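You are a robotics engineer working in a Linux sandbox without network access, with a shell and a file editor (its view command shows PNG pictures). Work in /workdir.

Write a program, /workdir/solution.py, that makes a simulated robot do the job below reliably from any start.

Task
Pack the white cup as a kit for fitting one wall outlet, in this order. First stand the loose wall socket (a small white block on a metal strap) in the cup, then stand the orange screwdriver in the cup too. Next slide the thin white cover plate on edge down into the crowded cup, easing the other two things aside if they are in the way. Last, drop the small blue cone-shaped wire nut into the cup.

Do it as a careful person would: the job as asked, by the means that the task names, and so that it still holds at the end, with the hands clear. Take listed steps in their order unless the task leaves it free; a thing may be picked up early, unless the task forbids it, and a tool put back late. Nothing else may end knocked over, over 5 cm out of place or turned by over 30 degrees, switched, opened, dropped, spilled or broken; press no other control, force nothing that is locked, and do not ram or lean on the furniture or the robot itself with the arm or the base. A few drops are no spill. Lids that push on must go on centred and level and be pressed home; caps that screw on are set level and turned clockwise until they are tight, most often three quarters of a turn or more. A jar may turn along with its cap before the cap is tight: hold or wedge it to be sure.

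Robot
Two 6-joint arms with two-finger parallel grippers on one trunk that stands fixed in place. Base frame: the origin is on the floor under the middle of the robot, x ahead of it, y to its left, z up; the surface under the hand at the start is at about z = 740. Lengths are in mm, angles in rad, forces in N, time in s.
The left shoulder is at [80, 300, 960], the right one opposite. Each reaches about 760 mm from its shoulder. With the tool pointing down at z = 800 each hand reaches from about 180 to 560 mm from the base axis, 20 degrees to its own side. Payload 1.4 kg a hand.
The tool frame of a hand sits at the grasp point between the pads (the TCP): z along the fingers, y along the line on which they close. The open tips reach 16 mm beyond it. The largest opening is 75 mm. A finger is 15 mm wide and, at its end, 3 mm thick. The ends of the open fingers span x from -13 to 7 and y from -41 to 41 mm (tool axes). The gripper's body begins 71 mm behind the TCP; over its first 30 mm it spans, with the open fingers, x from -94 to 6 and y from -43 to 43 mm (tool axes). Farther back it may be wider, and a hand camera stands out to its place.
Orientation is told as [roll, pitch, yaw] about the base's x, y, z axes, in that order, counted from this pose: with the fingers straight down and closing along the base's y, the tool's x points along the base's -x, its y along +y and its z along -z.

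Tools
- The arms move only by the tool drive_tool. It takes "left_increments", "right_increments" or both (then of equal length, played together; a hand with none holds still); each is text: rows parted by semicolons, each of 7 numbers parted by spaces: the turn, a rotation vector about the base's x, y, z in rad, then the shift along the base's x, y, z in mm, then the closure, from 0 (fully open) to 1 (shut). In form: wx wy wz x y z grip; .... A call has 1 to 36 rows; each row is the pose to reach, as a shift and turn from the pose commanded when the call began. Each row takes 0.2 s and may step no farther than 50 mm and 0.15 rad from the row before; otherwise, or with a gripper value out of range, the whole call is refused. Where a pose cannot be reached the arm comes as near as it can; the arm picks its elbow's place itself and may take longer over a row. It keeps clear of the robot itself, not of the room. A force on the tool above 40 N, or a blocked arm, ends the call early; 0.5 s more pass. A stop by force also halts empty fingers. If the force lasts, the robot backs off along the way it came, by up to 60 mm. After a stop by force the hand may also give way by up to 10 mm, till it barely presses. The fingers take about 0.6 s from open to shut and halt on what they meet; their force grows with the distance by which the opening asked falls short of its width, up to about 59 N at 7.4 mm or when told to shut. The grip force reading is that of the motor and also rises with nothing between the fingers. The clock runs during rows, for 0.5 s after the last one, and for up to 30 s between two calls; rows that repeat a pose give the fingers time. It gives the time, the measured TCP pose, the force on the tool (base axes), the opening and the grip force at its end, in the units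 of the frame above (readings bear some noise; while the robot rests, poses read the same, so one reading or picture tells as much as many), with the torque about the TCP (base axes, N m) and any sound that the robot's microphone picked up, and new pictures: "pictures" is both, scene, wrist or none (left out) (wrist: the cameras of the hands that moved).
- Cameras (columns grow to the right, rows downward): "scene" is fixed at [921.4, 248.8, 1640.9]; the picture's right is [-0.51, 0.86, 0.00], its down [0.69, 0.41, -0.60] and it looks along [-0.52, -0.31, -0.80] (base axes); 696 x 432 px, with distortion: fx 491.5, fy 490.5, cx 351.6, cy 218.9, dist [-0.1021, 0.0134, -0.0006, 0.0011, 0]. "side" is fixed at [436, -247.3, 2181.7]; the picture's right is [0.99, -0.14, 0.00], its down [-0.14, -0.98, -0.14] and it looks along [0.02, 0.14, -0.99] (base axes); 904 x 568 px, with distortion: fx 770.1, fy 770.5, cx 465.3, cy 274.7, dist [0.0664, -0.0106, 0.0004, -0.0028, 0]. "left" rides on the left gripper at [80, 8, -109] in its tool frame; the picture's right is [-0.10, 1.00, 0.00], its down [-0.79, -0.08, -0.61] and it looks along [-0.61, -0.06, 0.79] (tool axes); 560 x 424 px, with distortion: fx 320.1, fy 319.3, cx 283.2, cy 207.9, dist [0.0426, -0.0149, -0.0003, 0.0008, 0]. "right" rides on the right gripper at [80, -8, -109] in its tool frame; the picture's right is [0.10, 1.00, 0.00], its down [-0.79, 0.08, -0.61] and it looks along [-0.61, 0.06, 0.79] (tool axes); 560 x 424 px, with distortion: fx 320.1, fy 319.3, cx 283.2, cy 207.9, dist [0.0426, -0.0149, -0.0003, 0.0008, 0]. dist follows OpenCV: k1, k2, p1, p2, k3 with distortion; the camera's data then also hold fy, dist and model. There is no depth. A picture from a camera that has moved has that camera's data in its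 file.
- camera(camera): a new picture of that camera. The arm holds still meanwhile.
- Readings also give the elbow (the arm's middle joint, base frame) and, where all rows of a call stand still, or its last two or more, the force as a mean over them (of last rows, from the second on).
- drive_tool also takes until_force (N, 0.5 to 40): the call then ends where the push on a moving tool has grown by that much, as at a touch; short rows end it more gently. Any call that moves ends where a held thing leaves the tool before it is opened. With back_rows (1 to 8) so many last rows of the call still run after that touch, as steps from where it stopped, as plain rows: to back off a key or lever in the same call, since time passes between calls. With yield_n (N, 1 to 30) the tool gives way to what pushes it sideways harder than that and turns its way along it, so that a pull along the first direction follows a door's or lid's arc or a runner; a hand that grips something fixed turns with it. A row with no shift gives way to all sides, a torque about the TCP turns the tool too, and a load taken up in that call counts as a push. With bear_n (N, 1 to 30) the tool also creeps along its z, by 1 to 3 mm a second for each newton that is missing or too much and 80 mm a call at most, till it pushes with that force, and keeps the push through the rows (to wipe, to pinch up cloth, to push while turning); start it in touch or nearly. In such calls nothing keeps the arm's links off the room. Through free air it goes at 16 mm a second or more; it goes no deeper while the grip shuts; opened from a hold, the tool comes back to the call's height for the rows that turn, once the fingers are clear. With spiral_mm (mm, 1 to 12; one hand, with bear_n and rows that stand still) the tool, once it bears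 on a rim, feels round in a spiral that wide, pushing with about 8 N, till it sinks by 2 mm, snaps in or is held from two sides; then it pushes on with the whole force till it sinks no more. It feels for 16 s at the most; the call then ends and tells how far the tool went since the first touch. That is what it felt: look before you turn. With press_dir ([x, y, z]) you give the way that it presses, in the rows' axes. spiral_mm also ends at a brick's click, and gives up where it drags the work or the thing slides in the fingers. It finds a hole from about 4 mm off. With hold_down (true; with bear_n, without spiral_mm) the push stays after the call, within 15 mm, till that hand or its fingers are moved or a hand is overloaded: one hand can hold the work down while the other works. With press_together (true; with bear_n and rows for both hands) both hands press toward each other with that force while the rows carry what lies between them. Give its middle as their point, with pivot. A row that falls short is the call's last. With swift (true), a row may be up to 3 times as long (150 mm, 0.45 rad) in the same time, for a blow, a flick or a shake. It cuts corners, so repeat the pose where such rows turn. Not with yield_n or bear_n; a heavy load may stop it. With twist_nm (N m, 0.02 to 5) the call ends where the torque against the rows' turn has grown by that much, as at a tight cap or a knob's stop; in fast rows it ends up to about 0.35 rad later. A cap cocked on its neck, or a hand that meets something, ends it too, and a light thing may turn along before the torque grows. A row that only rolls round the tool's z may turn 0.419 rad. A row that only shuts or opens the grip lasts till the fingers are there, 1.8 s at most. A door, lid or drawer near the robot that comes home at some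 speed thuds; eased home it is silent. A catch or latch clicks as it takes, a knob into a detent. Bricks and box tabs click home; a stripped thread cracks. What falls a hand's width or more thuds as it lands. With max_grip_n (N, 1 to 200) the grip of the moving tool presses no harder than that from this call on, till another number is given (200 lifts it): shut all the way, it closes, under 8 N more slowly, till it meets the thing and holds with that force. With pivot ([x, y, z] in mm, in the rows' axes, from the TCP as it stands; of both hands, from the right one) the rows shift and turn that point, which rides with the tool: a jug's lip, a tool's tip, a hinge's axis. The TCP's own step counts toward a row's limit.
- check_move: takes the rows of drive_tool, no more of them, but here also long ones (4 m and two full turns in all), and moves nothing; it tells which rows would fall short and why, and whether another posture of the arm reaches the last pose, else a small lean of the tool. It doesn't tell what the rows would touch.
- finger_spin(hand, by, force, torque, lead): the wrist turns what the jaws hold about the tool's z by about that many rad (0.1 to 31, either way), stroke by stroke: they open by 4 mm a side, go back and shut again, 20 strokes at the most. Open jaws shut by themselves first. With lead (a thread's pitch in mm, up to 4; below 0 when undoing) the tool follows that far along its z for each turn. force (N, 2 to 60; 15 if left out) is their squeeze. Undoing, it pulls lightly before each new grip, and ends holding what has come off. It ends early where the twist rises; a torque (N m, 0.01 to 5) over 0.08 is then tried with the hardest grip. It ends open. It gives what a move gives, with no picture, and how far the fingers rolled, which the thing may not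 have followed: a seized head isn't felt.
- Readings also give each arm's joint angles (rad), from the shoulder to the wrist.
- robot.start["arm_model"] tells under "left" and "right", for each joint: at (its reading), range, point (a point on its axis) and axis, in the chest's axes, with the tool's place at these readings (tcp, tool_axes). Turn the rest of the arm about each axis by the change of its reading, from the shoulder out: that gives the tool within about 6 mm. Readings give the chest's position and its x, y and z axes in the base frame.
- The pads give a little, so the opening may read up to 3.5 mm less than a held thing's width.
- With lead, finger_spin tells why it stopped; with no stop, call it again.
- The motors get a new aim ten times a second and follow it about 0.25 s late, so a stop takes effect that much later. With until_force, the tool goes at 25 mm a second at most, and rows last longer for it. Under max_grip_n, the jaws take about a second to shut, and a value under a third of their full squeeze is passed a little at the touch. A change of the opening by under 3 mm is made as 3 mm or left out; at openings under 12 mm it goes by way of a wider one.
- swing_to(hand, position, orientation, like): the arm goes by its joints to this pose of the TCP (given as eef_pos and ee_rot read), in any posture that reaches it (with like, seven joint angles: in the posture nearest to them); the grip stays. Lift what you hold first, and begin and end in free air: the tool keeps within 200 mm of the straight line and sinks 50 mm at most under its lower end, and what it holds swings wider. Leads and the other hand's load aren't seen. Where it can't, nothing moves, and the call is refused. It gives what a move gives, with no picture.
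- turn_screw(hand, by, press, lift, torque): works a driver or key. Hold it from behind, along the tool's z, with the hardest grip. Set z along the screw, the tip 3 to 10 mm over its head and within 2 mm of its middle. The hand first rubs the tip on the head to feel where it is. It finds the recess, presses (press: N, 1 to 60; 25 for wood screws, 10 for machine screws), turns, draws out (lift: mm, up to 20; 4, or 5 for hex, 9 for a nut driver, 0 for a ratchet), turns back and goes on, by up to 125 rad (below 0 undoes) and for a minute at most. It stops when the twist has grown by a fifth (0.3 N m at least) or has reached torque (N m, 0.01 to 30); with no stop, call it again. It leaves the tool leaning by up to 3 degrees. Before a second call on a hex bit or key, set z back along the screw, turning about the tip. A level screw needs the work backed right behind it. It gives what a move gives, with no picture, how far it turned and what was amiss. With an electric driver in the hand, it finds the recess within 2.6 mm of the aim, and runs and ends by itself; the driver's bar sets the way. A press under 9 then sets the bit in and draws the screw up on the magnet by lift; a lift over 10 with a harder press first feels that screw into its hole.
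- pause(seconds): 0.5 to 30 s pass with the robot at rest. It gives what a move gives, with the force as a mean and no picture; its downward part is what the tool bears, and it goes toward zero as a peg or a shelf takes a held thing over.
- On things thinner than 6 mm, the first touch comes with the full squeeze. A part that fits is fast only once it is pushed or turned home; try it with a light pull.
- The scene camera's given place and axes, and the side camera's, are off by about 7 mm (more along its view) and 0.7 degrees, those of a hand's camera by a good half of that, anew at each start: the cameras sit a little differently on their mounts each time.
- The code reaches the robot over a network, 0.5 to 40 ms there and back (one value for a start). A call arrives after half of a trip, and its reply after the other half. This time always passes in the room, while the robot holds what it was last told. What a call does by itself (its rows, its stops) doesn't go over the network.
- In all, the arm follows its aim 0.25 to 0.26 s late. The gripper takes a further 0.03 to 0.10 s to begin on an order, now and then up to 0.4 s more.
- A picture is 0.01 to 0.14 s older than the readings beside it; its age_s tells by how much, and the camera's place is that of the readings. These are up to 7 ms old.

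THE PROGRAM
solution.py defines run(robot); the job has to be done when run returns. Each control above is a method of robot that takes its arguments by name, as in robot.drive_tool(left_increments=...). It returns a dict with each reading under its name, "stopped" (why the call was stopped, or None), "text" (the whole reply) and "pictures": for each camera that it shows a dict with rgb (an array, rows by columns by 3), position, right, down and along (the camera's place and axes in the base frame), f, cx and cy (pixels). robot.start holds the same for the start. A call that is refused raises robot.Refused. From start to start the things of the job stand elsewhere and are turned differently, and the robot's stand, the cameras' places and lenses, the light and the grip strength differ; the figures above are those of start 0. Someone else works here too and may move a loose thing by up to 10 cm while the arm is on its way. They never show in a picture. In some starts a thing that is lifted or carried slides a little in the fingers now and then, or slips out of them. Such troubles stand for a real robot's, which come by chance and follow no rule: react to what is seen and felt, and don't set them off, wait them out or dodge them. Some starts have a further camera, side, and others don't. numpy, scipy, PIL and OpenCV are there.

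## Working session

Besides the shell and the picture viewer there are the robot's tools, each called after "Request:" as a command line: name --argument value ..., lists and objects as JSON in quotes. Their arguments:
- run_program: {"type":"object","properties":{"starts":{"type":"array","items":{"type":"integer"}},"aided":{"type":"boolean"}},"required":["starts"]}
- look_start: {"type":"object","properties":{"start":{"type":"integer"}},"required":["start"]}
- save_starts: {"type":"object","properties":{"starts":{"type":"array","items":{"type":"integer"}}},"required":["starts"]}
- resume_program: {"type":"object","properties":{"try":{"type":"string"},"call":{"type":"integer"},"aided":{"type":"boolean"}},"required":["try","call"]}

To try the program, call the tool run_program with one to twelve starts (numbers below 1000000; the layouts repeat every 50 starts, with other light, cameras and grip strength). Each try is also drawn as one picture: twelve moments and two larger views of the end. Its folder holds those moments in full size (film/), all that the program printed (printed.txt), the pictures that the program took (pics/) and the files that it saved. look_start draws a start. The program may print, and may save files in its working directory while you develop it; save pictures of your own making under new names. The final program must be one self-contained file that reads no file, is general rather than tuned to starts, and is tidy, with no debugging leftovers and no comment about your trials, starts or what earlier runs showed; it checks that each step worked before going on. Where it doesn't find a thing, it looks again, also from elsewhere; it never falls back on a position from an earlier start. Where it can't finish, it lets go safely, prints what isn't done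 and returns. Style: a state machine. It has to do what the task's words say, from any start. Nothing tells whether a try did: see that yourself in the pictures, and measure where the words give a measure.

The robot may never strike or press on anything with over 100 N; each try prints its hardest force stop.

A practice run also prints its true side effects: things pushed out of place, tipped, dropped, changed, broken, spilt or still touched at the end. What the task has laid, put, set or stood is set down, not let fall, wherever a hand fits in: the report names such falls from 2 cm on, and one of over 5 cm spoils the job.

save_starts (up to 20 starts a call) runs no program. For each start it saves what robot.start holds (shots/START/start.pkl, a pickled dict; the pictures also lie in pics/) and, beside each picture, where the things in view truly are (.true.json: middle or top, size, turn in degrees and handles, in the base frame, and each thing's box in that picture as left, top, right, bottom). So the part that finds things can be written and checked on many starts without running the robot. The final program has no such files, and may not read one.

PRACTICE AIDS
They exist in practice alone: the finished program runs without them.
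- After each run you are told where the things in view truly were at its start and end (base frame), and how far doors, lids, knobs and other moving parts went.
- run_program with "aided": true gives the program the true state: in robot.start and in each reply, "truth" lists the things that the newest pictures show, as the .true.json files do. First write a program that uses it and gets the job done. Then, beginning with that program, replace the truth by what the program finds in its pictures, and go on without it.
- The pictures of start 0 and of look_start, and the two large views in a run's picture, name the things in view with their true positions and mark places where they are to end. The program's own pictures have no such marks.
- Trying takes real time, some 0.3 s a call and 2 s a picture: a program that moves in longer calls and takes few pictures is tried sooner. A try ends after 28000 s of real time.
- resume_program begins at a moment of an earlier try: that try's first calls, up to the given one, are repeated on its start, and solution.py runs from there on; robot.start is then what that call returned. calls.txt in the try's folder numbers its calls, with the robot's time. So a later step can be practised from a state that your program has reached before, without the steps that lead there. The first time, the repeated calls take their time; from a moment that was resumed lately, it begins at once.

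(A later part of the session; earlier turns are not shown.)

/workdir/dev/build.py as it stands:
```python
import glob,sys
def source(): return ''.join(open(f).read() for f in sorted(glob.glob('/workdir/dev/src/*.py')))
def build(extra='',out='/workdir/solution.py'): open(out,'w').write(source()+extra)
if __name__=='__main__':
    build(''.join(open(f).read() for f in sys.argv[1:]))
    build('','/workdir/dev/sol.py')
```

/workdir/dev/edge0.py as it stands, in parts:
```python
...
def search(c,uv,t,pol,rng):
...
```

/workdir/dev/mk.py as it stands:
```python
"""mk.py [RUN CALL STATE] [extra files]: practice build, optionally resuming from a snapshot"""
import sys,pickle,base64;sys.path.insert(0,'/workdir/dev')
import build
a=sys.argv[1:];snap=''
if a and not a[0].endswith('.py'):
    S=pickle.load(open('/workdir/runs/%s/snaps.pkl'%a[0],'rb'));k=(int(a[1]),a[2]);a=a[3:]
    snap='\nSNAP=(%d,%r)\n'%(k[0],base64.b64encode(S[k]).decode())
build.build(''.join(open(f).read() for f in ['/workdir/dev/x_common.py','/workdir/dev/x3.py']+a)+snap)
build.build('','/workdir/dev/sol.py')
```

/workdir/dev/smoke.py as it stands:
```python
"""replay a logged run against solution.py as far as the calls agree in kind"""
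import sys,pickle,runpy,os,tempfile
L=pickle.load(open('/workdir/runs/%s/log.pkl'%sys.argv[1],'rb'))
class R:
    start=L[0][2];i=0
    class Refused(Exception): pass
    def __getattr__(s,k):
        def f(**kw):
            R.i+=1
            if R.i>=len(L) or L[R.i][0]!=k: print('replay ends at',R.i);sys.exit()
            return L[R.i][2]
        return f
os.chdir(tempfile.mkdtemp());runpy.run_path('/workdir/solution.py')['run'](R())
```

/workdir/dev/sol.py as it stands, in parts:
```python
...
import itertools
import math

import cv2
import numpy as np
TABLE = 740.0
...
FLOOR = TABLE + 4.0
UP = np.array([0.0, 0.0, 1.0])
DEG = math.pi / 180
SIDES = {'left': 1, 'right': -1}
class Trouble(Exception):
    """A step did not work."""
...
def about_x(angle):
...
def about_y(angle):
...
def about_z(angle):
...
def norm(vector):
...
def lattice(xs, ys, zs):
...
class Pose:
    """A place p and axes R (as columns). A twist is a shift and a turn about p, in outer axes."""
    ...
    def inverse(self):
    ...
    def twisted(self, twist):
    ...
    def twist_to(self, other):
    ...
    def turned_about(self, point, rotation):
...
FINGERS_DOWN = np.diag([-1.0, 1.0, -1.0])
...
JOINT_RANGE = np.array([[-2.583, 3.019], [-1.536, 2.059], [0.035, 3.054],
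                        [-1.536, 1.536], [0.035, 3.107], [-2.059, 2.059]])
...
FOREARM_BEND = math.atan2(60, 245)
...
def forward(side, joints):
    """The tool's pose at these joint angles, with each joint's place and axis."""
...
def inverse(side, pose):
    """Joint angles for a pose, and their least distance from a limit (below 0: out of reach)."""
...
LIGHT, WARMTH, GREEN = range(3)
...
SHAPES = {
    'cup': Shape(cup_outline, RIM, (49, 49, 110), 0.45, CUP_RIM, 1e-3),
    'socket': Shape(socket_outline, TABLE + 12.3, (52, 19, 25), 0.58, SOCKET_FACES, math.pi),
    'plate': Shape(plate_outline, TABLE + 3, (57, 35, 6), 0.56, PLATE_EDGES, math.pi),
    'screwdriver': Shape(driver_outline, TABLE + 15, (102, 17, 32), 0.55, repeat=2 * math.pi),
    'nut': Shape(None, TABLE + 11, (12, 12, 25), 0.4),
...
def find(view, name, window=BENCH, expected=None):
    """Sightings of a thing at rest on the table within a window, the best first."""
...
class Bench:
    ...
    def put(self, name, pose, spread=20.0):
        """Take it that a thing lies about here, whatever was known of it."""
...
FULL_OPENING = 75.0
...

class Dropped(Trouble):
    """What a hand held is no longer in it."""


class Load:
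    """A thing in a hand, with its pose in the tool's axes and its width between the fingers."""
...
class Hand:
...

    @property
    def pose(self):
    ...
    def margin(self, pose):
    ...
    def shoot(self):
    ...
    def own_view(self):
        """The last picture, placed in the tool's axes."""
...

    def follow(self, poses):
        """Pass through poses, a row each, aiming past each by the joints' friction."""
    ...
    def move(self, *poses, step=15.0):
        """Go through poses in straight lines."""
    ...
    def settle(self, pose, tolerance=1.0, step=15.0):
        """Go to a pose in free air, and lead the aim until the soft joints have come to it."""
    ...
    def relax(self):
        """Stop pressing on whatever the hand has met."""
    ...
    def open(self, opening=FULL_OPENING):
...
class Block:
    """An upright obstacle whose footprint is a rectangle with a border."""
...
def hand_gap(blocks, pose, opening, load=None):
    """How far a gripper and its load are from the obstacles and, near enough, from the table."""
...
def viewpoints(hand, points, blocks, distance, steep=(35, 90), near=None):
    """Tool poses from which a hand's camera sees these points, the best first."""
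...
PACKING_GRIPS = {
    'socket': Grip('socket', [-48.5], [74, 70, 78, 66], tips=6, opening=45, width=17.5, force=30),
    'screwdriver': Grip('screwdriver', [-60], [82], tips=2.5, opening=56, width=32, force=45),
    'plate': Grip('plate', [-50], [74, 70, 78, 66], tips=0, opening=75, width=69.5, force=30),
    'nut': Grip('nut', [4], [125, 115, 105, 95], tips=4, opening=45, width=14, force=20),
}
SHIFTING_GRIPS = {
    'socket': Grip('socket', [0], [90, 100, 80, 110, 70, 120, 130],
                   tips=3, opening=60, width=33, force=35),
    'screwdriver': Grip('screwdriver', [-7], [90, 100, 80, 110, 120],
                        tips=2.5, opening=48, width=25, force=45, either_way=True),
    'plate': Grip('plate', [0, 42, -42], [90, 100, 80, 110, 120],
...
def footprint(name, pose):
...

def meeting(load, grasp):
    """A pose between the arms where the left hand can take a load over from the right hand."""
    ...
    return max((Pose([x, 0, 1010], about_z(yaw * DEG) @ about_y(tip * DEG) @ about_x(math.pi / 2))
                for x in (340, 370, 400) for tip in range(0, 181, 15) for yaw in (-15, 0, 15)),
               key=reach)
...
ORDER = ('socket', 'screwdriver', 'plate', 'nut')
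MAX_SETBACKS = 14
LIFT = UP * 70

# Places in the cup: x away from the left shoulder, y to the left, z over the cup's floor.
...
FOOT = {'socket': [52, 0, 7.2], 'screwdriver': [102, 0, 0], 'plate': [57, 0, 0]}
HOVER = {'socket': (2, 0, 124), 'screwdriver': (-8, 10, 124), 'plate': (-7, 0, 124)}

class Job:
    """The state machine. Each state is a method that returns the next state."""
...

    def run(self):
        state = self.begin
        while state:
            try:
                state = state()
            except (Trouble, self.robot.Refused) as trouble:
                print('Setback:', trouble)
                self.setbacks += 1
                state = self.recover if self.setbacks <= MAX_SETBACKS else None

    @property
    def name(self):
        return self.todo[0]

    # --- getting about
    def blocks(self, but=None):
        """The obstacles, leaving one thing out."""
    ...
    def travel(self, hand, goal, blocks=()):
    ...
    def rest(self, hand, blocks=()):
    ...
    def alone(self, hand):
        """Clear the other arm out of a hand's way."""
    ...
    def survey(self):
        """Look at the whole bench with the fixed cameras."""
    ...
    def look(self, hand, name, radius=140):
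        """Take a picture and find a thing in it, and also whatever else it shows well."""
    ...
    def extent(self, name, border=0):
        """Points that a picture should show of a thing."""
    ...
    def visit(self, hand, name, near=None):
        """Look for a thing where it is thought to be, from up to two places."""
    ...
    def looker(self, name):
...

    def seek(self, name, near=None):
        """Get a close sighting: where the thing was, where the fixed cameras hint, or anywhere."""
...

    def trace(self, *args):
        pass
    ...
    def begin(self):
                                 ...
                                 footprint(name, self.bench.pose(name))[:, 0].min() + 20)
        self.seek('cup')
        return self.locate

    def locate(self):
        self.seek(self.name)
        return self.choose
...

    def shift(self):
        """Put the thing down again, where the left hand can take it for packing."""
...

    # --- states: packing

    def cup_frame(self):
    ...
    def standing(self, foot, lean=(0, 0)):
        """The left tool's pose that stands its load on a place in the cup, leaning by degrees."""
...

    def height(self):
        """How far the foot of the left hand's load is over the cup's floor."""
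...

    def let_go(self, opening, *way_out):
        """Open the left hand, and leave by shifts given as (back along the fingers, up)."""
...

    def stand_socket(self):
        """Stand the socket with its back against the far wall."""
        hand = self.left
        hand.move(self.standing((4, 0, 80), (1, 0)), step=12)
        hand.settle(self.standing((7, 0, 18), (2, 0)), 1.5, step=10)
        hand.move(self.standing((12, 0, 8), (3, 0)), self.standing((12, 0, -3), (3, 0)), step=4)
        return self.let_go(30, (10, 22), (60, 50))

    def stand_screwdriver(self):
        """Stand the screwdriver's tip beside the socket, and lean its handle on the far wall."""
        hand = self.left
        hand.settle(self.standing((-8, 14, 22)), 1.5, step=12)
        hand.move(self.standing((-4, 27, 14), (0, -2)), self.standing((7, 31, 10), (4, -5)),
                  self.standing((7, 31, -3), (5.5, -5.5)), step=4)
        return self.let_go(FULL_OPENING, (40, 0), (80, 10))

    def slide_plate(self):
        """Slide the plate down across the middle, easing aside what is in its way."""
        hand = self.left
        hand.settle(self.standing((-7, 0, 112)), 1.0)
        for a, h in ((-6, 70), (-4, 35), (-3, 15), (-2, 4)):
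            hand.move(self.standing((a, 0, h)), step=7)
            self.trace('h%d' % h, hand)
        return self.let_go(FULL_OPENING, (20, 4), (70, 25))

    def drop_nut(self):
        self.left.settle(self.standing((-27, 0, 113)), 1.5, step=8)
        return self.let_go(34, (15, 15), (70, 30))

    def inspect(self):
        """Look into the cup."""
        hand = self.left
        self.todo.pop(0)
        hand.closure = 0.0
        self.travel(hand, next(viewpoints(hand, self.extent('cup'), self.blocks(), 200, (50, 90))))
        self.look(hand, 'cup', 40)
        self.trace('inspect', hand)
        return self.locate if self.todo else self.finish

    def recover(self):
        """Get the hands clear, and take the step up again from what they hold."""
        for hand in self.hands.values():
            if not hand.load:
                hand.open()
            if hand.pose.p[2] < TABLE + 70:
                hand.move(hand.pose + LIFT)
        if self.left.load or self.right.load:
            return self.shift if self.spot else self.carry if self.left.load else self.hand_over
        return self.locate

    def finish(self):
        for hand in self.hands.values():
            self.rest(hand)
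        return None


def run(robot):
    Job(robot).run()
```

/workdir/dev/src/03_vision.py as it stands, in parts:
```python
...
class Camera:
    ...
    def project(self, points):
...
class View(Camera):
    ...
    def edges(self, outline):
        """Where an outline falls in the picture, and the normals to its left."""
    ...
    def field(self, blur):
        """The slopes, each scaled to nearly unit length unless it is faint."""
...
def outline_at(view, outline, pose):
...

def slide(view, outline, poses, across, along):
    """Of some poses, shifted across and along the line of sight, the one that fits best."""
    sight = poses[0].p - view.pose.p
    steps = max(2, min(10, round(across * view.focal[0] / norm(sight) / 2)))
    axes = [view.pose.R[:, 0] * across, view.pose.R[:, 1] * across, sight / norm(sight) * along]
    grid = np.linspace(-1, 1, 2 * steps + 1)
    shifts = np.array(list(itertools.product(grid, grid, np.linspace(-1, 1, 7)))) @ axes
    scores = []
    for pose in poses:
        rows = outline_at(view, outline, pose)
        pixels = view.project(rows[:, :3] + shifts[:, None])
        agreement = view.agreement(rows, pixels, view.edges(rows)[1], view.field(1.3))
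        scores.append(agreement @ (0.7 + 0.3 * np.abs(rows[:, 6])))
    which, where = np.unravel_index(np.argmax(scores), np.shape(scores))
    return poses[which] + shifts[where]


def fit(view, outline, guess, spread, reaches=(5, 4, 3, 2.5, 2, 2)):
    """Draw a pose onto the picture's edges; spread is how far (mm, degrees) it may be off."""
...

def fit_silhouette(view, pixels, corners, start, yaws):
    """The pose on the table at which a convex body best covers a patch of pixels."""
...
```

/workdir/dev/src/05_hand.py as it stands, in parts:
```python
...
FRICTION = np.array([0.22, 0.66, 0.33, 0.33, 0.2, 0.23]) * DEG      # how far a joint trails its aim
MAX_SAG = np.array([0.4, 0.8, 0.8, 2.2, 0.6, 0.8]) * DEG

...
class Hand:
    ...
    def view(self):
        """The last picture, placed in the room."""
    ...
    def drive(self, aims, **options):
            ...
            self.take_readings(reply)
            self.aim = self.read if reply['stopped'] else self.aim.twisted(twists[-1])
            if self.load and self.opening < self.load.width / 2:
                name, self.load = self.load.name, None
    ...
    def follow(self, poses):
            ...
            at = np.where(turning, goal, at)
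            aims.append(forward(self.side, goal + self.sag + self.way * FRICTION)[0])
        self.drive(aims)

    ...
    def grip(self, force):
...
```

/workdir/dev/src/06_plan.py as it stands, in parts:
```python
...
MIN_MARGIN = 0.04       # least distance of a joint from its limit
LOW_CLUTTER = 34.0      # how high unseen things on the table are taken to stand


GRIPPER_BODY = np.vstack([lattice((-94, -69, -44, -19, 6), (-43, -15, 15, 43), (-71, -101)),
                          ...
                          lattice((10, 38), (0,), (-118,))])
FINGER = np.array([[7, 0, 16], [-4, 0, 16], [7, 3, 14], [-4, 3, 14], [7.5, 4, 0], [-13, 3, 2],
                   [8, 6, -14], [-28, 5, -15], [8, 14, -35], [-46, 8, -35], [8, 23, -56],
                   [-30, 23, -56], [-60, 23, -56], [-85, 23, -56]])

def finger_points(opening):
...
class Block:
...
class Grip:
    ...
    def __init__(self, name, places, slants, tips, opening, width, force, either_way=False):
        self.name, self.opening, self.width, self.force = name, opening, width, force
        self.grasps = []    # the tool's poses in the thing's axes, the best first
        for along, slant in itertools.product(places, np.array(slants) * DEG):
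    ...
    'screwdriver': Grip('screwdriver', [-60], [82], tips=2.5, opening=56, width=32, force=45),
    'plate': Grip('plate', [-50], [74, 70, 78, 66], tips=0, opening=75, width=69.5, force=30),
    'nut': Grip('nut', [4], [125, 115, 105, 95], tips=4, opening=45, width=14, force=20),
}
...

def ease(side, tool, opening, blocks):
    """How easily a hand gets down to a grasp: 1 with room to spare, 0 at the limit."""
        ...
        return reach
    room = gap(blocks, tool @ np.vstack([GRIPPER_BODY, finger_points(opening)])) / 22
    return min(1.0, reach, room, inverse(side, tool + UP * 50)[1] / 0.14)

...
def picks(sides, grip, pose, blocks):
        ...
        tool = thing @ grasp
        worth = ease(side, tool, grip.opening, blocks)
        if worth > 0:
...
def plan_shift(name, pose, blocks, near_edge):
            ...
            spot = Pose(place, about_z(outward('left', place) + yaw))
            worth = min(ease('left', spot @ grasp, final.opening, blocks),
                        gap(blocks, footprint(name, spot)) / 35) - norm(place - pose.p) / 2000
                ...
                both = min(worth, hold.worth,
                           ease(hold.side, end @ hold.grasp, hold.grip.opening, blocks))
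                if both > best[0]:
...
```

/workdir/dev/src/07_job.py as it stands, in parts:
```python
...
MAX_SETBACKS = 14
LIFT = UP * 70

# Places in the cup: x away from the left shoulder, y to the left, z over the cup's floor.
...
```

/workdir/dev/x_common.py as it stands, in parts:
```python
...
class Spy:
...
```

```bash
cd /workdir; cat > dev/t_aim.py <<'E'
import sys,pickle;sys.path.insert(0,'/workdir/dev')
from sol import *
np.set_printoptions(precision=1,suppress=True,linewidth=200)
L=pickle.load(open(sys.argv[1]+'/log.pkl','rb'))
def rd(r,s):
    a,p,y=r[s+'_ee_rot'];return Pose(r[s+'_eef_pos'],about_z(y)@about_y(p)@about_x(a)@FINGERS_DOWN)
aim={s:rd(L[0][2],s) for s in SIDES}
keys=set(l.split(':')[0] for l in L[1][2]['text'].split('\n'))
a,b=map(int,sys.argv[2:4])
for i,(k,kw,r) in enumerate(L):
    if k!='drive_tool': continue
    s='left' if 'left_increments' in kw else 'right';t=np.array(kw[s+'_increments'].split(';')[-1].split(),float)
    aim[s]=rd(r,s) if r['stopped'] else aim[s].twisted(np.r_[t[3:6],t[:3]])
    odd=[l for l in r['text'].split('\n') if l.split(':')[0] not in keys and 'allow a turn' not in l]
    if a<=i<=b or odd: print(i,s[0],'miss',rd(r,s).p-aim[s].p,'J aim',np.degrees(inverse(s,aim[s])[0]),'read',np.degrees(inverse(s,rd(r,s))[0]),odd)
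E
python3 dev/t_aim.py runs/013_start22 128 147
```

```text
15 l miss [1.5 1.  1.1] J aim [11.4 62.2 67.1 70.5 90.   2.1] read [11.3 62.  67.  70.5 89.8  2.1] ['left_mean force: [-1.86, 0.43, 0.71]', 'right_mean force: [1.81, -0.02, 1.27]']
31 l miss [-4.1  1.6 -7.8] J aim [ 22.4  37.4 120.5 -47.3  89.7  -1. ] read [ 22.4  37.7 120.7 -46.2  89.8  -1. ] ['left_mean force: [-1.49, 0.36, -0.56]', 'right_mean force: [1.51, -0.09, 0.71]']
47 r miss [ 4.9 -0.1  6.6] J aim [ -4.1  39.3 108.   30.4  88.2  34.9] read [ -4.2  38.4 107.7  30.7  88.6  34.8] ['left_mean force: [2.0, -0.35, 1.0]', 'right_mean force: [0.37, -0.12, 3.65]']
59 l miss [ 0.6  0.2 -0.7] J aim [ 30.7  -4.9 151.8 -59.1 150.7 -40.7] read [ 30.4  -4.7 151.6 -58.8 151.1 -40.7] ['left_mean force: [1.98, -0.21, -0.65]', 'right_mean force: [-0.2, 0.31, 1.09]']
60 r miss [-0.1 -1.5 -2.1] J aim [ 32.7  -8.6 150.4 -45.5 142.7 -59. ] read [ 32.6  -8.9 150.5 -44.6 142.5 -58.3] ['left_mean force: [1.24, 0.11, 0.01]', 'right_mean force: [-0.64, -0.28, 0.41]']
81 l miss [-1.8  1.4 -2.7] J aim [ 21.8  27.7 110.9 -20.2  88.3  -7.1] read [ 21.6  27.6 111.1 -19.8  88.5  -7.1] ['left_mean force: [-1.02, 0.52, -0.02]', 'right_mean force: [0.04, 0.11, -1.13]']
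102 l miss [-2.1 -0.  -0.4] J aim [ 38.   47.1  96.6  49.1  75.7 -55.6] read [ 38.1  47.1  96.8  49.2  75.9 -55.3] ['left_mean force: [-0.93, 0.96, 0.48]', 'right_mean force: [0.31, -0.07, -0.45]']
123 l miss [-1.   1.2 -2.2] J aim [ 22.   30.6 133.9 -56.9  89.   -1.1] read [ 22.   30.7 134.  -56.7  88.9  -1. ] ['left_mean force: [1.79, -0.59, -0.45]', 'right_mean force: [0.09, 0.11, -0.28]']
128 l miss [-0.7  1.2  3.2] J aim [ 7.1 52.2 62.9 54.1 90.5 -5.2] read [ 7.  51.2 64.2 53.4 90.4 -5.4] []
130 l miss [-2.3  6.6 -2.2] J aim [   6.4   77.8   15.9   96.9  123.9 -102.5] read [  6.6  71.   29.5  88.3 121.3 -95.6] ['left hand out of reach, approached as far as the arm can: row 15 (row 15: joint 4 at its end (1 is at the shoulder); short by 7.0 mm and 0.105 rad)']
132 l miss [-3.4  6.7  1.2] J aim [   6.4   76.    28.1   86.5  123.9 -102.6] read [  6.6  71.1  37.   80.3 121.3 -95.5] []
133 l miss [-0.8  6.1  1.7] J aim [   6.3   76.8   27.4   88.7  124.5 -103.4] read [  6.6  71.9  35.9  82.2 121.9 -96.4] []
134 l miss [-0.9  6.1  1.5] J aim [   6.3   76.8   27.4   88.7  124.5 -103.4] read [  6.6  71.7  36.4  81.9 121.7 -96.2] []
135 l miss [-1.1  5.7  1.4] J aim [   6.3   76.8   27.4   88.7  124.5 -103.4] read [  6.6  71.6  36.5  81.8 121.7 -96.2] []
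136 l miss [-1.   5.7  1.4] J aim [   6.2   76.8   27.4   88.7  124.5 -103.4] read [  6.5  71.9  36.   82.2 121.9 -96.5] []
138 l miss [-1.6  6.3 -0.3] J aim [   6.2   77.6   30.8   84.5  124.5 -103.4] read [  6.4  73.3  38.7  78.3 121.9 -96.3] []
139 l miss [-2.2  8.8  0.2] J aim [   6.7   77.6   30.8   84.5  124.5 -103.4] read [  6.6  73.7  37.9  79.2 121.9 -96.4] []
140 l miss [-2.5  5.8 -1.9] J aim [   6.2   77.6   30.8   84.5  124.5 -103.4] read [  6.4  73.3  39.2  78.  122.3 -96.7] []
141 l miss [-1.6  7.9 -0.6] J aim [   6.7   77.6   30.8   84.5  124.5 -103.4] read [  6.6  73.8  37.9  78.9 122.3 -96.5] []
142 l miss [-1.2  5.7 -1. ] J aim [   6.2   77.6   30.8   84.5  124.5 -103.4] read [  6.4  73.7  38.3  78.5 122.3 -96.7] []
143 l miss [0.7 9.3 4.2] J aim [   6.7   78.2   31.9   82.8  124.5 -103.4] read [  6.5  74.2  38.1  77.8 122.  -96. ] []
144 l miss [1.1 7.7 2.9] J aim [   6.7   78.2   31.9   82.8  124.5 -103.4] read [  6.5  73.9  39.1  76.8 122.5 -96.2] ['left_mean force: [-0.79, 0.64, 1.06]', 'right_mean force: [0.29, -0.07, -0.27]']
145 l miss [-2.9  7.7 -8.7] J aim [   6.7   78.    16.4   98.5  124.5 -103.4] read [  6.6  70.4  33.   87.5 122.3 -96.4] []
146 l miss [-2.   8.1 -5.7] J aim [17.3 25.9 96.5 34.7 78.5 18. ] read [15.7 27.6 94.5 38.  79.  22.8] []
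162 l miss [3.2 4.3 4. ] J aim [ 21.3  25.2 129.1 -32.9  91.4   1.1] read [ 20.4  24.6 128.  -30.5  91.    5.8] ['left_mean force: [0.66, -0.3, -0.36]', 'right_mean force: [0.24, 0.1, -0.32]', 'heard: thud']
```

```bash
cd /workdir; python3 - <<'E'
import re
def sub(f,a,b,n=1):
    s=open('dev/src/'+f).read();assert s.count(a)>=1,(f,a);assert n==0 or s.count(a)==n,(f,a,s.count(a));open('dev/src/'+f,'w').write(s.replace(a,b))
# vision: general slide
sub('03_vision.py','''def slide(view, outline, poses, across, along):
    """Of some poses, shifted across and along the line of sight, the one that fits best."""
    sight = poses[0].p - view.pose.p
    steps = max(2, min(10, round(across * view.focal[0] / norm(sight) / 2)))
    axes = [view.pose.R[:, 0] * across, view.pose.R[:, 1] * across, sight / norm(sight) * along]
    grid = np.linspace(-1, 1, 2 * steps + 1)
    shifts = np.array(list(itertools.product(grid, grid, np.linspace(-1, 1, 7)))) @ axes
    scores = []
    for pose in poses:
        rows = outline_at(view, outline, pose)
        pixels = view.project(rows[:, :3] + shifts[:, None])
        agreement = view.agreement(rows, pixels, view.edges(rows)[1], view.field(1.3))
        scores.append(agreement @ (0.7 + 0.3 * np.abs(rows[:, 6])))
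    which, where = np.unravel_index(np.argmax(scores), np.shape(scores))
    return poses[which] + shifts[where]
''','''def best_match(view, outline, poses, shifts, blur=1.3):
    """Of some poses, each tried with all these shifts, the one that fits best."""
    scores = []
    for pose in poses:
        rows = outline_at(view, outline, pose)
        pixels = view.project(rows[:, :3] + shifts[:, None])
        agreement = view.agreement(rows, pixels, view.edges(rows)[1], view.field(blur))
        scores.append(agreement @ (0.7 + 0.3 * np.abs(rows[:, 6])))
    which, where = np.unravel_index(np.argmax(scores), np.shape(scores))
    return poses[which] + shifts[where]


def slide(view, outline, poses, across, along):
    """Of some poses, shifted across and along the line of sight, the one that fits best."""
    sight = poses[0].p - view.pose.p
    steps = max(2, min(10, round(across * view.focal[0] / norm(sight) / 2)))
    axes = [view.pose.R[:, 0] * across, view.pose.R[:, 1] * across, sight / norm(sight) * along]
    grid = np.linspace(-1, 1, 2 * steps + 1)
    return best_match(view, outline, poses, lattice(grid, grid, np.linspace(-1, 1, 7)) @ axes)
''')
sub('03_vision.py','''def fit_silhouette(''','''def aloft(name):
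    """A thing's outline for when it may be seen against any background."""
    def outline(eye):
        rows = SHAPES[name].outline(eye).copy()
        rows[rows[:, 7] == LIGHT, 6] *= 0.3
        return rows
    return outline


def find_in_fingers(view, name, guess, play):
    """Fit a thing between the fingers, in the tool's axes; play is how far it may be to a side."""
    poses = [guess.turned_about(guess @ [(guess.inverse().p)[0], 0, 0],
                                about_y(tip * DEG) @ about_z(swing * DEG))
             for tip in range(-28, 29, 4) for swing in ((0, -4, 4) if play > 2 else (0,))]
    steps = np.arange(-16, 17, 2)
    guess = best_match(view, aloft(name), poses, lattice(steps, steps[abs(steps) <= play], steps), 2)
    return fit(view, aloft(name), guess, (4, 2, 4, 2, 6, 2))


def fit_silhouette(''')
# hand: clip + resync
sub('05_hand.py','''            self.aim = self.read if reply['stopped'] else self.aim.twisted(twists[-1])
''','''            anew = reply['stopped'] or 'row %d:' % len(twists) in reply['text']
            self.aim = self.read if anew else self.aim.twisted(twists[-1])
''')
sub('05_hand.py','''            aims.append(forward(self.side, goal + self.sag + self.way * FRICTION)[0])
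''','''            aim = np.clip(goal + self.sag + self.way * FRICTION, *AIM_RANGE)
            aims.append(forward(self.side, aim)[0])
''')
sub('05_hand.py','''MAX_SAG = ''','''AIM_RANGE = (JOINT_RANGE[:, 0] + [0.01, 0.01, FOREARM_BEND + 0.06, 0.01, 0.01, 0.01],
             JOINT_RANGE[:, 1] - 0.01)
MAX_SAG = ''')
sub('06_plan.py','''FINGER = np.array([[7, 0, 16], [-4, 0, 16], [7, 3, 14], [-4, 3, 14], [7.5, 4, 0], [-13, 3, 2],
                   [8, 6, -14], [-28, 5, -15], [8, 14, -35], [-46, 8, -35], [8, 23, -56],
                   [-30, 23, -56], [-60, 23, -56], [-85, 23, -56]])''','''FINGER = np.array([[7, 0, 16], [-4, 0, 16], [7, 3, 14], [-4, 3, 14], [7.5, 4, 0], [-13, 3, 2],
                   [8, 6, -14], [-28, 5, -15], [8, 14, -35], [-46, 8, -35], [8, 23, -56],
                   [-30, 23, -56], [-60, 23, -56], [-90, 23, -56], [-90, 0, -56], [-66, 0, -45]])''')
sub('06_plan.py','''def ease(side, tool, opening, blocks):''','''def ease(side, tool, grip, blocks):''')
sub('06_plan.py','''    room = gap(blocks, tool @ np.vstack([GRIPPER_BODY, finger_points(opening)])) / 22
    return min(1.0, reach, room, inverse(side, tool + UP * 50)[1] / 0.14)''','''    room = gap(blocks, tool @ grip.bulk) / 22
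    return min(1.0, reach, room, inverse(side, tool + LIFT)[1] / 0.14)''')
sub('06_plan.py','''        self.grasps = []    #''','''        self.bulk = np.vstack([GRIPPER_BODY, finger_points(opening), finger_points(width)])
        self.grasps = []    #''')
sub('06_plan.py','ease(side, tool, grip.opening, blocks)','ease(side, tool, grip, blocks)')
sub('06_plan.py','spot @ grasp, final.opening, blocks','spot @ grasp, final, blocks')
sub('06_plan.py','hold.grip.opening, blocks','hold.grip, blocks')
sub('06_plan.py','''LOW_CLUTTER = 34.0      # how high unseen things on the table are taken to stand
''','''LOW_CLUTTER = 34.0      # how high unseen things on the table are taken to stand
LIFT = UP * 60
''')
sub('07_job.py','LIFT = UP * 70\n','')
sub('06_plan.py',"[4], [125, 115, 105, 95], tips=4, opening=45,","[4], [125, 115, 105, 95, 85, 75], tips=4, opening=40,")
sub('06_plan.py',"Grip('plate', [-50],","Grip('plate', [-51],")
E
python3 dev/build.py; python3 dev/t_plan.py 2>&1 | cut -c1-150
```

```text
(array([-2.61799388e-01, -3.16574374e-01,  2.01032211e+00,  1.01151260e+00,
        1.57079633e+00,  8.18733586e-17]), np.float64(0.5244873959156215)) 124.85881929696325
 0 | soc 0.00 shift 1.00 l 527,250 0s | scr 0.97 | pla 0.00 shift 0.98 r 477,-20 0s | nut 1.00
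 1 | soc 0.00 shift 0.96 l 501,370 1s | scr 0.92 | pla 0.00 shift 1.00 l 401,100 0s | nut 1.00
 2 | soc 0.00 shift 0.99 l 460,310 1s | scr 0.00 shift 0.80 r 335,190 0s | pla 0.00 shift 0.99 l 385,70 0s | nut 1.00
 3 | soc 0.00 shift 0.97 l 473,310 1s | scr 0.00 shift 0.21 r 348,40 1s | pla 0.00 shift 0.99 l 398,160 0s | nut 1.00
 4 | soc 0.70 | scr 0.00 shift 0.74 r 316,220 1s | pla 0.99 | nut 1.00
 5 | soc 0.00 shift 0.98 l 469,190 1s | scr 0.97 | pla 0.89 | nut 1.00
 6 | soc 0.00 shift 0.98 l 479,430 1s | scr 0.00 shift 0.26 r 354,40 0s | pla 0.67 | nut 1.00
 7 | soc 0.98 | scr 0.00 shift 0.52 r 350,-20 1s | pla 0.97 | nut 1.00
 8 | soc 0.98 | scr 0.97 | pla 0.96 | nut 1.00
 9 | soc 0.99 | scr 0.00 shift 0.56 r 280,10 1s | pla 0.99 | nut 1.00
10 | soc 0.98 | scr 0.00 shift 0.77 r 344,160 1s | pla 0.00 shift 0.99 l 394,40 0s | nut 1.00
11 | soc 0.98 | scr 0.96 | pla 0.32 shift 0.99 l 369,70 0s | nut 1.00
12 | soc 0.99 | scr 0.00 shift 0.82 r 381,70 0s | pla 0.96 | nut 1.00
13 | soc 0.98 | scr 0.74 | pla 0.97 | nut 0.86
14 | soc 0.92 | scr 0.96 | pla 0.97 | nut 1.00
15 | soc 0.98 | scr 0.97 | pla 0.96 | nut 1.00
16 | soc 0.91 | scr 0.98 | pla 0.90 | nut 0.99
17 | soc 0.00 shift 0.99 l 421,220 1s | scr 0.98 | pla 0.00 shift 0.99 l 321,100 0s | nut 0.99
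18 | soc 0.00 shift 0.99 l 431,370 1s | scr 0.99 | pla 0.00 shift 0.98 r 381,40 0s | nut 1.00
19 | soc 0.98 | scr 0.98 | pla 0.00 shift 0.97 r 441,-20 0s | nut 1.00
20 | soc 0.00 shift 0.97 l 393,430 1s | scr 0.00 shift 0.95 r 343,10 0s | pla 0.00 shift 0.98 l 468,220 0s | nut 1.00
21 | soc 0.98 | scr 0.00 shift 0.76 r 350,160 1s | pla 0.98 | nut 0.99
22 | soc 0.56 | scr 0.00 shift 0.52 r 354,220 1s | pla 0.97 | nut 0.81
23 | soc 0.98 | scr 0.00 shift 0.94 r 284,-20 1s | pla 0.99 | nut 1.00
24 | soc 0.00 shift 0.97 l 547,220 0s | scr 0.97 | pla 0.00 shift 0.99 l 447,40 0s | nut 1.00
25 | soc 0.98 | scr 0.99 | pla 0.24 shift 0.96 r 331,-20 0s | nut 0.98
26 | soc 0.04 shift 0.99 l 453,310 1s | scr 0.99 | pla 0.00 shift 0.97 r 428,-20 0s | nut 1.00
27 | soc 0.92 | scr 0.00 shift 0.80 r 353,40 0s | pla 0.00 shift 0.97 l 353,-20 0s | nut 1.00
28 | soc 0.48 shift 0.99 l 410,370 0s | scr 0.98 | pla 0.98 | nut 1.00
29 | soc 0.00 shift 0.95 l 399,340 1s | scr 0.00 shift 0.87 r 274,-20 1s | pla 0.00 shift 1.00 l 374,40 0s | nut 1.00
30 | soc 0.97 | scr 0.99 | pla 0.98 | nut 1.00
31 | soc 0.96 | scr 0.00 shift 0.90 r 341,-20 0s | pla 0.31 shift 0.99 l 366,190 0s | nut 1.00
32 | soc 0.00 shift 0.95 l 449,190 1s | scr 0.00 shift 0.78 r 324,100 0s | pla 0.43 shift 0.99 r 399,10 0s | nut 1.00
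33 | soc 0.54 | scr 0.00 shift 0.00 | pla 0.00 shift 0.97 l 498,10 0s | nut 1.00
34 | soc 0.00 shift 0.95 l 462,430 1s | scr 0.97 | pla 0.92 | nut 1.00
35 | soc 0.98 | scr 0.97 | pla 0.00 shift 0.33 r 440,-20 1s | nut 1.00
36 | soc 0.00 shift 0.98 l 458,430 1s | scr 0.64 | pla 0.00 shift 0.94 l 333,100 0s | nut 1.00
37 | soc 0.50 shift 0.87 l 416,220 2s | scr 0.00 shift 0.28 r 341,100 1s | pla 0.77 | nut 1.00
38 | soc 0.22 shift 1.00 l 417,220 1s | scr 0.97 | pla 0.42 shift 0.99 l 342,40 0s | nut 1.00
39 | soc 0.98 | scr 0.96 | pla 0.00 shift 0.97 r 334,-20 0s | nut 1.00
```

```bash
cd /workdir; python3 - <<'E'
import pickle,glob
seen=set()
for f in glob.glob('runs/*/log.pkl'):
    try: L=pickle.load(open(f,'rb'))
    except Exception as e: continue
    for x in L:
        r=x[2] if len(x)>2 else None
        if not isinstance(r,dict): continue
        for l in r.get('text','').split('\n'):
            k=l.split(':')[0]
            if not k.startswith(('left_','right_','clock','chest')) and 'allow a turn' not in l and l not in seen: seen.add(l);print(f[5:8],l[:260])
print([k for k in pickle.load(open('runs/013_start22/log.pkl','rb'))[130][2]])
E
```

```text
013 taken
013 left hand out of reach, approached as far as the arm can: row 15 (row 15: joint 4 at its end (1 is at the shoulder); short by 7.0 mm and 0.105 rad)
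013 heard: thud
012 left hand out of reach, approached as far as the arm can: row 1 (row 1: joint 4 at its end (1 is at the shoulder); short by 5.0 mm and 0.052 rad)
011 stopped in row 5 (left hand): the held thing left the tool; the commanded pose is now the measured one
['stopped', 'text', 'clock', 'left_eef_pos', 'left_ee_rot', 'left_ft_force', 'left_moment', 'left_opening', 'left_finger_force', 'left_joint angles', 'left_elbow', 'left hand out of reach, approached as far as the arm can', 'right_eef_pos', 'right_ee_rot', 'right_ft_force', 'right_moment', 'right_opening', 'right_finger_force', 'right_joint angles', 'right_elbow', "left joints allow a turn about the tool's z of", 'chest position', 'chest axes', 'truth', 'pictures']
```

```bash
cd /workdir; python3 - <<'E'
def sub(f,a,b,n=1):
    s=open('dev/src/'+f).read();assert s.count(a)>=1,(f,a);assert n==0 or s.count(a)==n,(f,a,s.count(a));open('dev/src/'+f,'w').write(s.replace(a,b))
def between(f,a,b,new):
    s=open('dev/src/'+f).read();i=s.index(a);j=s.index(b,i) if b else len(s);open('dev/src/'+f,'w').write(s[:i]+new+s[j:])
sub('01_geometry.py','import math\n','import math\nimport re\n')
between('05_hand.py',"            anew = reply","    def follow",'''            fell_short = re.search(r'as far as the arm can:[^(]*\\b%d\\b' % len(twists), reply['text'])
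            self.aim = self.read if reply['stopped'] or fell_short else self.aim.twisted(twists[-1])
            if self.load and (self.opening < self.load.width / 2
                              or 'left the tool' in (reply['stopped'] or '')):
                load, self.load = self.load, None
                self.bench.put(load.name, self.pose @ load.pose, 60.0)
                raise Trouble(f'the {load.name} slipped out of the {self.side} hand')
            if reply['stopped']:
                raise Trouble(f'the {self.side} arm was stopped: {reply["stopped"]}')

''')
between('05_hand.py','class Dropped','class Load','')
sub('06_plan.py',"Grip('screwdriver', [-60], [82],","Grip('screwdriver', [-62], [79],")
sub('06_plan.py',"for x in (340, 370, 400) for tip","for x in (380, 400, 420) for tip")
sub('06_plan.py','''def meeting(''','''def plan_put_down(hand, blocks, near_edge):
    """The nearest free spot on which a hand can put its load down."""
    load, height = hand.load, SHAPES[hand.load.name].height
    places = lattice(near_edge + np.arange(45, 180, 25), np.arange(-300, 460, 30), (height,))
    for place in sorted(places, key=lambda place: norm(place - hand.pose.p)):
        for yaw, flip in itertools.product(np.arange(0, 360, 20) * DEG, (0, math.pi)):
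            spot = Pose(place, about_z(yaw) @ about_x(flip))
            tool = spot @ load.pose.inverse()
            if (tool.R[2, 2] < 0 and gap(blocks, footprint(load.name, spot)) > 25
                    and ease(hand.side, tool, SHIFTING_GRIPS['plate'], blocks) > 0.5):
                return spot
    return None


def meeting(''')
between('07_job.py','    def run(self):','    @property','''    def run(self):
        state = self.begin
        for _ in range(MAX_STEPS):
            try:
                state = state()
            except (Trouble, self.robot.Refused) as trouble:
                print('Setback:', trouble)
                self.setbacks += 1
                state = self.recover if self.setbacks <= MAX_SETBACKS else None
            if not state:
                break
        self.finish()

''')
sub('07_job.py','MAX_SETBACKS = 14\n','MAX_SETBACKS = 14\nMAX_STEPS = 250\n')
sub('07_job.py',"'plate': (-7, 0, 124)}","'plate': (-10, 0, 124)}")
between('07_job.py','    def seek(self','    def trace(','''    def sweep(self, name):
        """Search the bench with the hands' cameras, part by part."""
        for x, y in ((440, 100), (440, 380), (600, 240), (440, -200), (560, -50)):
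            hand = self.alone(self.left if y > 0 else self.right)
            part = lattice((-100, 0, 100), (-130, 0, 130), (0,)) + [x, y, TABLE]
            for pose in itertools.islice(viewpoints(hand, part, self.blocks(), 330), 1):
                self.travel(hand, pose)
                hand.shoot()
                for seen in find(hand.view(), name)[:1]:
                    if seen.score > SHAPES[name].proof - 0.08:
                        yield seen.pose

    def seek(self, name, near=None):
        """Get a close sighting: where the thing was, where the fixed cameras hint, or anywhere."""
        if name in self.bench.known and self.visit(self.looker(name), name, near):
            return
        self.survey()
        for hint in itertools.chain(self.hints[name][:3], self.sweep(name)):
            self.bench.put(name, hint)
            if self.visit(self.looker(name), name, near):
                return
        self.bench.known.discard(name)
        raise Trouble(f'the {name} was not found')

    def check_load(self, hand):
        """Find how a load lies in the hand: it may have slid since the last look."""
        load = hand.load
        by_neck = load.name == 'screwdriver' and load.pose.inverse().p[0] > -30
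        if load.name == 'nut' or by_neck:
            return
        hand.shoot()
        view = hand.own_view()
        still = fit(view, aloft(load.name), load.pose, (0.05,) * 6, (2,))
        seen = find_in_fingers(view, load.name, load.pose, 2)
        self.trace('load', hand, seen, still)
        if seen.score > max(0.42, still.score + 0.03):
            load.pose = seen.pose

''')
sub('07_job.py','''        self.seek('cup')
        return self.locate

    def locate(self):
''','''        return self.find_cup

    def find_cup(self):
        self.seek('cup')
        return self.locate

    def locate(self):
''')
between('07_job.py','    def shift(self):','    # --- states: packing','''    def put_down(self, hand, spot):
        name, opening = hand.load.name, min(FULL_OPENING, hand.load.width + 24)
        self.travel(hand, spot @ hand.load.pose.inverse() + LIFT)
        self.check_load(hand)
        tool = spot @ hand.load.pose.inverse()
        hand.settle(tool + UP * 14, 2.0)
        hand.move(tool - UP * 3, step=4)
        hand.relax()
        self.trace('shifted', hand, tool)
        hand.open(opening)
        self.bench.put(name, spot, 6.0)
        hand.move(tool + UP * 20, tool + LIFT)

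    def shift(self):
        """Put the thing down again, where the left hand can take it for packing."""
        self.put_down(self.hands[self.pick.side], self.spot)
        return self.choose

    def hand_over(self):
        """Pass the screwdriver from the right hand to the left, which takes it from behind."""
        left, right, grip = self.left, self.right, PACKING_GRIPS['screwdriver']
        grasp = Pose(R=about_x(math.pi)) @ Pose([-62, 0, -4], grip.grasps[0].R)
        thing = meeting(right.load, grasp)
        self.travel(right, thing @ right.load.pose.inverse())
        thing = right.pose @ right.load.pose
        left.closure = 0.0
        self.travel(left, thing @ grasp @ BACK, [Block(Pose(thing.p - [0, 100, 0]), 110, 100, 15, 1200)])
        for back, play in ((70, 16), (34, 6)):
            left.settle(thing @ grasp @ Pose([0, 0, -back]), 3.0)
            left.shoot()
            seen = find_in_fingers(left.own_view(), 'screwdriver', left.pose.inverse() @ thing, play)
            self.trace('meet', left, seen, left.pose.inverse() @ thing)
            if seen.score > 0.4:
                thing = left.pose @ seen.pose
        left.settle(thing @ grasp, 1.5, step=8)
        left.grip(grip.force)
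        self.trace('gripped', left)
        if not -4.5 < left.opening - grip.width < 4.5:
            left.open()
            left.move(left.pose @ BACK)
            raise Trouble('the left hand missed the screwdriver')
        left.load = Load('screwdriver', grasp.inverse() @ Pose(R=about_x(math.pi)), left.opening)
        right.open(60)
        right.move(right.pose @ BACK)
        self.rest(right, [Block(Pose(thing.p + [0, 100, 0]), 110, 100, 15, 1200)])
        self.check_load(left)
        return self.carry

''')
sub('07_job.py','MAX_STEPS = 250\n','MAX_STEPS = 250\nBACK = Pose([0, 0, -70])\n')
between('07_job.py','    def height(self):','    def let_go(','''    def foot(self):
        """Where in the cup the foot of the left hand's load is."""
        load = self.left.load
        return self.cup_frame().inverse() @ (self.left.pose @ load.pose @ FOOT[load.name])

    def lower(self, *stages, step=4):
        """Move the load through stages (foot, lean), and tell whether it came down so far."""
        self.left.move(*(self.standing(*stage) for stage in stages), step=step)
        self.trace('h%d' % stages[-1][0][2], self.left)
        return self.foot()[2] < max(stages[-1][0][2], 0) + 6

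''')
between('07_job.py','    def stand_socket(self):','    def drop_nut(','''    def stand_socket(self):
        """Stand the socket with its back against the far wall."""
        if not (self.lower(((4, 0, 80), (1, 0)), ((7, 0, 18), (1, 0)), step=10)
                and self.lower(((14, 0, 8), (1, 0)), ((14, 0, -3), (3, 0)))):
            raise Trouble('the socket did not reach the floor of the cup')
        return self.let_go(30, (10, 22), (60, 50))

    def stand_screwdriver(self):
        """Stand the screwdriver's tip beside the socket, and lean its handle on the far wall."""
        self.left.settle(self.standing((-8, 14, 22)), 1.5, step=12)
        if not self.lower(((-4, 26, 14), (0, -2)), ((9, 29, 10), (4, -5)), ((9, 29, -3), (6, -5))):
            raise Trouble('the screwdriver did not reach the floor of the cup')
        return self.let_go(FULL_OPENING, (40, 0), (80, 10))

    def slide_plate(self):
        """Slide the plate down across the middle of the cup."""
        for stage in (((-9, 0, 75), (0, 0)), ((-4, 0, 48), (0, 0)), ((-2, 0, 25), (1, 0)),
                      ((-1, 0, 4), (3, 0))):
            if not self.lower(stage, step=6):
                return self.ease_aside
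        return self.let_go(FULL_OPENING, (20, 4), (70, 25))

    def ease_aside(self):
        """Ease what stops the plate toward the far wall, and draw the plate out to try again."""
        foot = self.foot() * [1, 0, 1]
        self.left.move(*(self.standing(foot + shift) for shift in ([0, 0, 4], [14, 0, 8], [0, 0, 12])),
                       step=3)
        raise Trouble('something was in the way of the plate')

''')
between('07_job.py','    def inspect(self):','def run(robot)','''    def inspect(self):
        """Look into the cup."""
        hand = self.left
        self.todo.pop(0)
        hand.closure = 0.0
        self.travel(hand, next(viewpoints(hand, self.extent('cup'), self.blocks(), 200, (50, 90))))
        self.look(hand, 'cup', 40)
        self.trace('inspect', hand)
        return self.locate if self.todo else None

    # --- states: setbacks

    def free(self, hand):
        """Lift a hand straight out from among the things."""
        if not hand.load:
            hand.open()
        pose = hand.pose
        for _ in range(8):
            if (hand_gap(self.blocks(), pose, hand.opening, hand.load) < 12
                    and hand.margin(pose + UP * 20) > 0):
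                pose = pose + UP * 20
        if pose.p[2] > hand.pose.p[2]:
            hand.move(pose, step=10)

    def recover(self):
        """Get the hands clear, and take the step up again from what they hold."""
        if self.left.load and self.right.load:
            self.right.open()
        if norm(self.left.pose.p - self.right.pose.p) < 130:
            empty = self.right if self.left.load else self.left
            empty.open()
            empty.move(empty.pose @ BACK)
        for hand in self.hands.values():
            self.free(hand)
        if self.left.load or self.right.load:
            return self.shift if self.spot else self.carry if self.left.load else self.hand_over
        return self.locate if 'cup' in self.bench.known else self.find_cup

    def finish(self):
        """Put down what is still held, fold the arms away, and tell what is not done."""
        for hand in self.hands.values():
            try:
                if self.todo:
                    self.free(hand)
                spot = hand.load and plan_put_down(hand, self.blocks(), self.near_edge)
                if spot:
                    self.put_down(hand, spot)
                self.rest(hand)
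            except (Trouble, self.robot.Refused) as trouble:
                print('Setback:', trouble)
        print('Not in the cup: ' + ', '.join(self.todo) if self.todo else 'The cup is packed.')


''')
E
cat > dev/x3.py <<'E'

STATES='begin find_cup locate choose approach grasp shift hand_over carry stand_socket stand_screwdriver slide_plate ease_aside drop_nut inspect recover finish survey'.split()
LOGF=open('trace.txt','w');say=print
def print(*a):
    say(*a,file=LOGF,flush=True)
    if str(a[0]).startswith(('Setback','Not in','The cup','   STOP')): say(*a)
class TJob(Job):
    def run(s):
        spy=s.robot
        for k in [k for k in dir(Job) if k in STATES]:
            def w(f=getattr(s,k),k=k):
                print('%3d %5.0fs %s %s'%(len(spy.log)-1+spy.base,spy.last.get('clock',0),k,s.todo[0] if s.todo else ''));spy.snap(s,k);return f()
            setattr(s,k,w)
        o=s.bench.observe
        def obs(name,seen,side,read):
            pre=seen.pose.p-s.bench.pose(name).p;ok=o(name,seen,side,read)
            print('      #%d see %s %.2f/%.2f'%(len(spy.log)-1,name,seen.score,seen.share),'' if ok else 'REJECTED','pre',pre,'err',(s.bench.pose(name).p-spy.T[name].p)[:2] if name in spy.T else '');return ok
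        s.bench.observe=obs
        if hasattr(s,'first'): s.begin=getattr(s,s.__dict__.pop('first'))
        Job.run(s)
    def sight(s,hand,view,name,radius):
        ok=Job.sight(s,hand,view,name,radius)
        if not ok:
            e=s.bench.pose(name);print('      #%d MISS'%(len(s.robot.log)-1),name,radius,['%.2f'%x.score for x in find(view,name,np.array([e.p[:2]-radius,e.p[:2]+radius]),e)[:2]])
        return ok
    def incup(s,*names):
        spy=s.robot
        if not spy.raw: return ''
        C=Pose([*spy.T['cup'].p[:2],FLOOR],about_z(s.facing));out='cup err %s yaw %s'%((s.cup_frame().inverse()@C.p*-1)[:2],spy.raw['cup']['yaw'])
        for n in names:
            t=spy.raw[n];c=C.inverse()@np.array(t.get('centre',t.get('top')));out+=' | %s %s tilt %s z %s'%(n[:3],c,t.get('tilt'),t.get('foot_top_z'))
            if n=='screwdriver' and t.get('handles'): d=c-C.inverse()@np.array(t['handles'][0]);out+=' tip %s'%(c+d/norm(d)*102)
        return out
    def inhand(s,h,name,P):
        t=s.robot.raw.get(name);o='est c %s slant %.1f'%(P.p,math.degrees(math.atan2(P.R[0,0],P.R[2,0])))
        if t:
            c=h.pose.inverse()@np.array(t.get('centre',t.get('top')));o+=' TRUE c %s'%c
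            if name=='screwdriver' and t.get('handles'): d=c-h.pose.inverse()@np.array(t['handles'][0]);o+=' slant %.1f'%math.degrees(math.atan2(d[0],d[2]))
            else: o+=' tilt %s est %.0f'%(t.get('tilt'),math.degrees(math.acos((h.pose@P).R[2,2])))
        return o
    def trace(s,tag,*a):
        spy=s.robot;n='      #%d '%(len(spy.log)-1)+tag
        if tag=='load':
            t=a[0].load.pose.twist_to(a[1].pose);print(n,'%.2f/%.2f still %.2f'%(a[1].score,a[1].share,a[2].score),t[:3],np.degrees(t[3:]),s.inhand(a[0],a[0].load.name,a[1].pose))
        elif tag=='meet':
            t=a[2].twist_to(a[1].pose);print(n,'%.2f/%.2f'%(a[1].score,a[1].share),t[:3],np.degrees(t[3:]),s.inhand(a[0],'screwdriver',a[1].pose))
        elif tag=='choose': print(n,'%.2f'%a[0],s.pick and (s.pick.side,s.pick.grasp.p.round(),round(math.degrees(math.acos(s.pick.grasp.R[0,2])))),s.spot and s.spot.p)
        elif tag in('at grasp','shifted'): print(n,'off',a[1].R.T@(a[0].pose.p-a[1].p),'z %.1f'%(a[0].pose.p-a[1].p)[2],spy.last[a[0].side+'_ft_force'])
        elif tag=='gripped': print(n,a[0].opening,spy.last[a[0].side+'_finger_force'])
        elif tag=='inspect': print(n,s.incup(*[m for m in ORDER if m not in s.todo]))
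        elif tag=='note': print(n,*a)
        else:
            h=a[0];L=h.load;C=s.cup_frame().inverse()@h.pose@L.pose
            if tag=='hover' and spy.raw: spy.camera(camera='scene')
            print(n,'foot',C@FOOT.get(L.name,[0,0,0]),'mid',C.p,s.incup(L.name))
def run(robot):
    spy=Spy(robot)
    try: (restore(TJob,spy) if SNAP else TJob(spy)).run()
    except Exception:
        import traceback;print(traceback.format_exc());raise
    finally: spy.save()
E
python3 dev/mk.py; python3 dev/smoke.py 013_start22 | tail; python3 -m pyflakes dev/sol.py 2>&1 | head
```

```text
Setback: the socket did not reach the floor of the cup
python3.13: No module named pyflakesTraceback (most recent call last):
  File "/workdir/dev/smoke.py", line 13, in <module>
    os.chdir(tempfile.mkdtemp());runpy.run_path('/workdir/solution.py')['run'](R())
                                 ~~~~~~~~~~~~~~~~~~~~~~~~~~~~~~~~~~~~~~~~~~~~~^^^^^
  File "/workdir/solution.py", line 1791, in run
    try: (restore(TJob,spy) if SNAP else TJob(spy)).run()
         ~~~~~~~~~~~~~~~~~~~~~~~~~~~~~~~~~~~~~~~~~~~~~~^^
  File "/workdir/solution.py", line 1753, in run
    Job.run(s)
    ~~~~~~~^^^
  File "/workdir/solution.py", line 1233, in run
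    state = state()
  File "/workdir/solution.py", line 1745, in w
    print('%3d %5.0fs %s %s'%(len(spy.log)-1+spy.base,spy.last.get('clock',0),k,s.todo[0] if s.todo else ''));spy.snap(s,k);return f()
                                                                                                                                   ~^^
  File "/workdir/solution.py", line 1561, in carry
    self.seek('cup', near=self.standing(place))
    ~~~~~~~~~^^^^^^^^^^^^^^^^^^^^^^^^^^^^^^^^^^
  File "/workdir/solution.py", line 1368, in seek
    if name in self.bench.known and self.visit(self.looker(name), name, near):
                                    ~~~~~~~~~~^^^^^^^^^^^^^^^^^^^^^^^^^^^^^^^
  File "/workdir/solution.py", line 1343, in visit
    if self.look(hand, name):
       ~~~~~~~~~^^^^^^^^^^^^
  File "/workdir/solution.py", line 1317, in look
    hand.shoot()
    ~~~~~~~~~~^^
  File "/workdir/solution.py", line 865, in shoot
    self.picture = self.robot.camera(camera=self.side)['pictures'][self.side]
                   ~~~~~~~~~~~~~~~~~~~~~~~~~~~~~~~~~~~~~~~~~~~~~~~^^^^^^^^^^^
KeyError: 'left'
```

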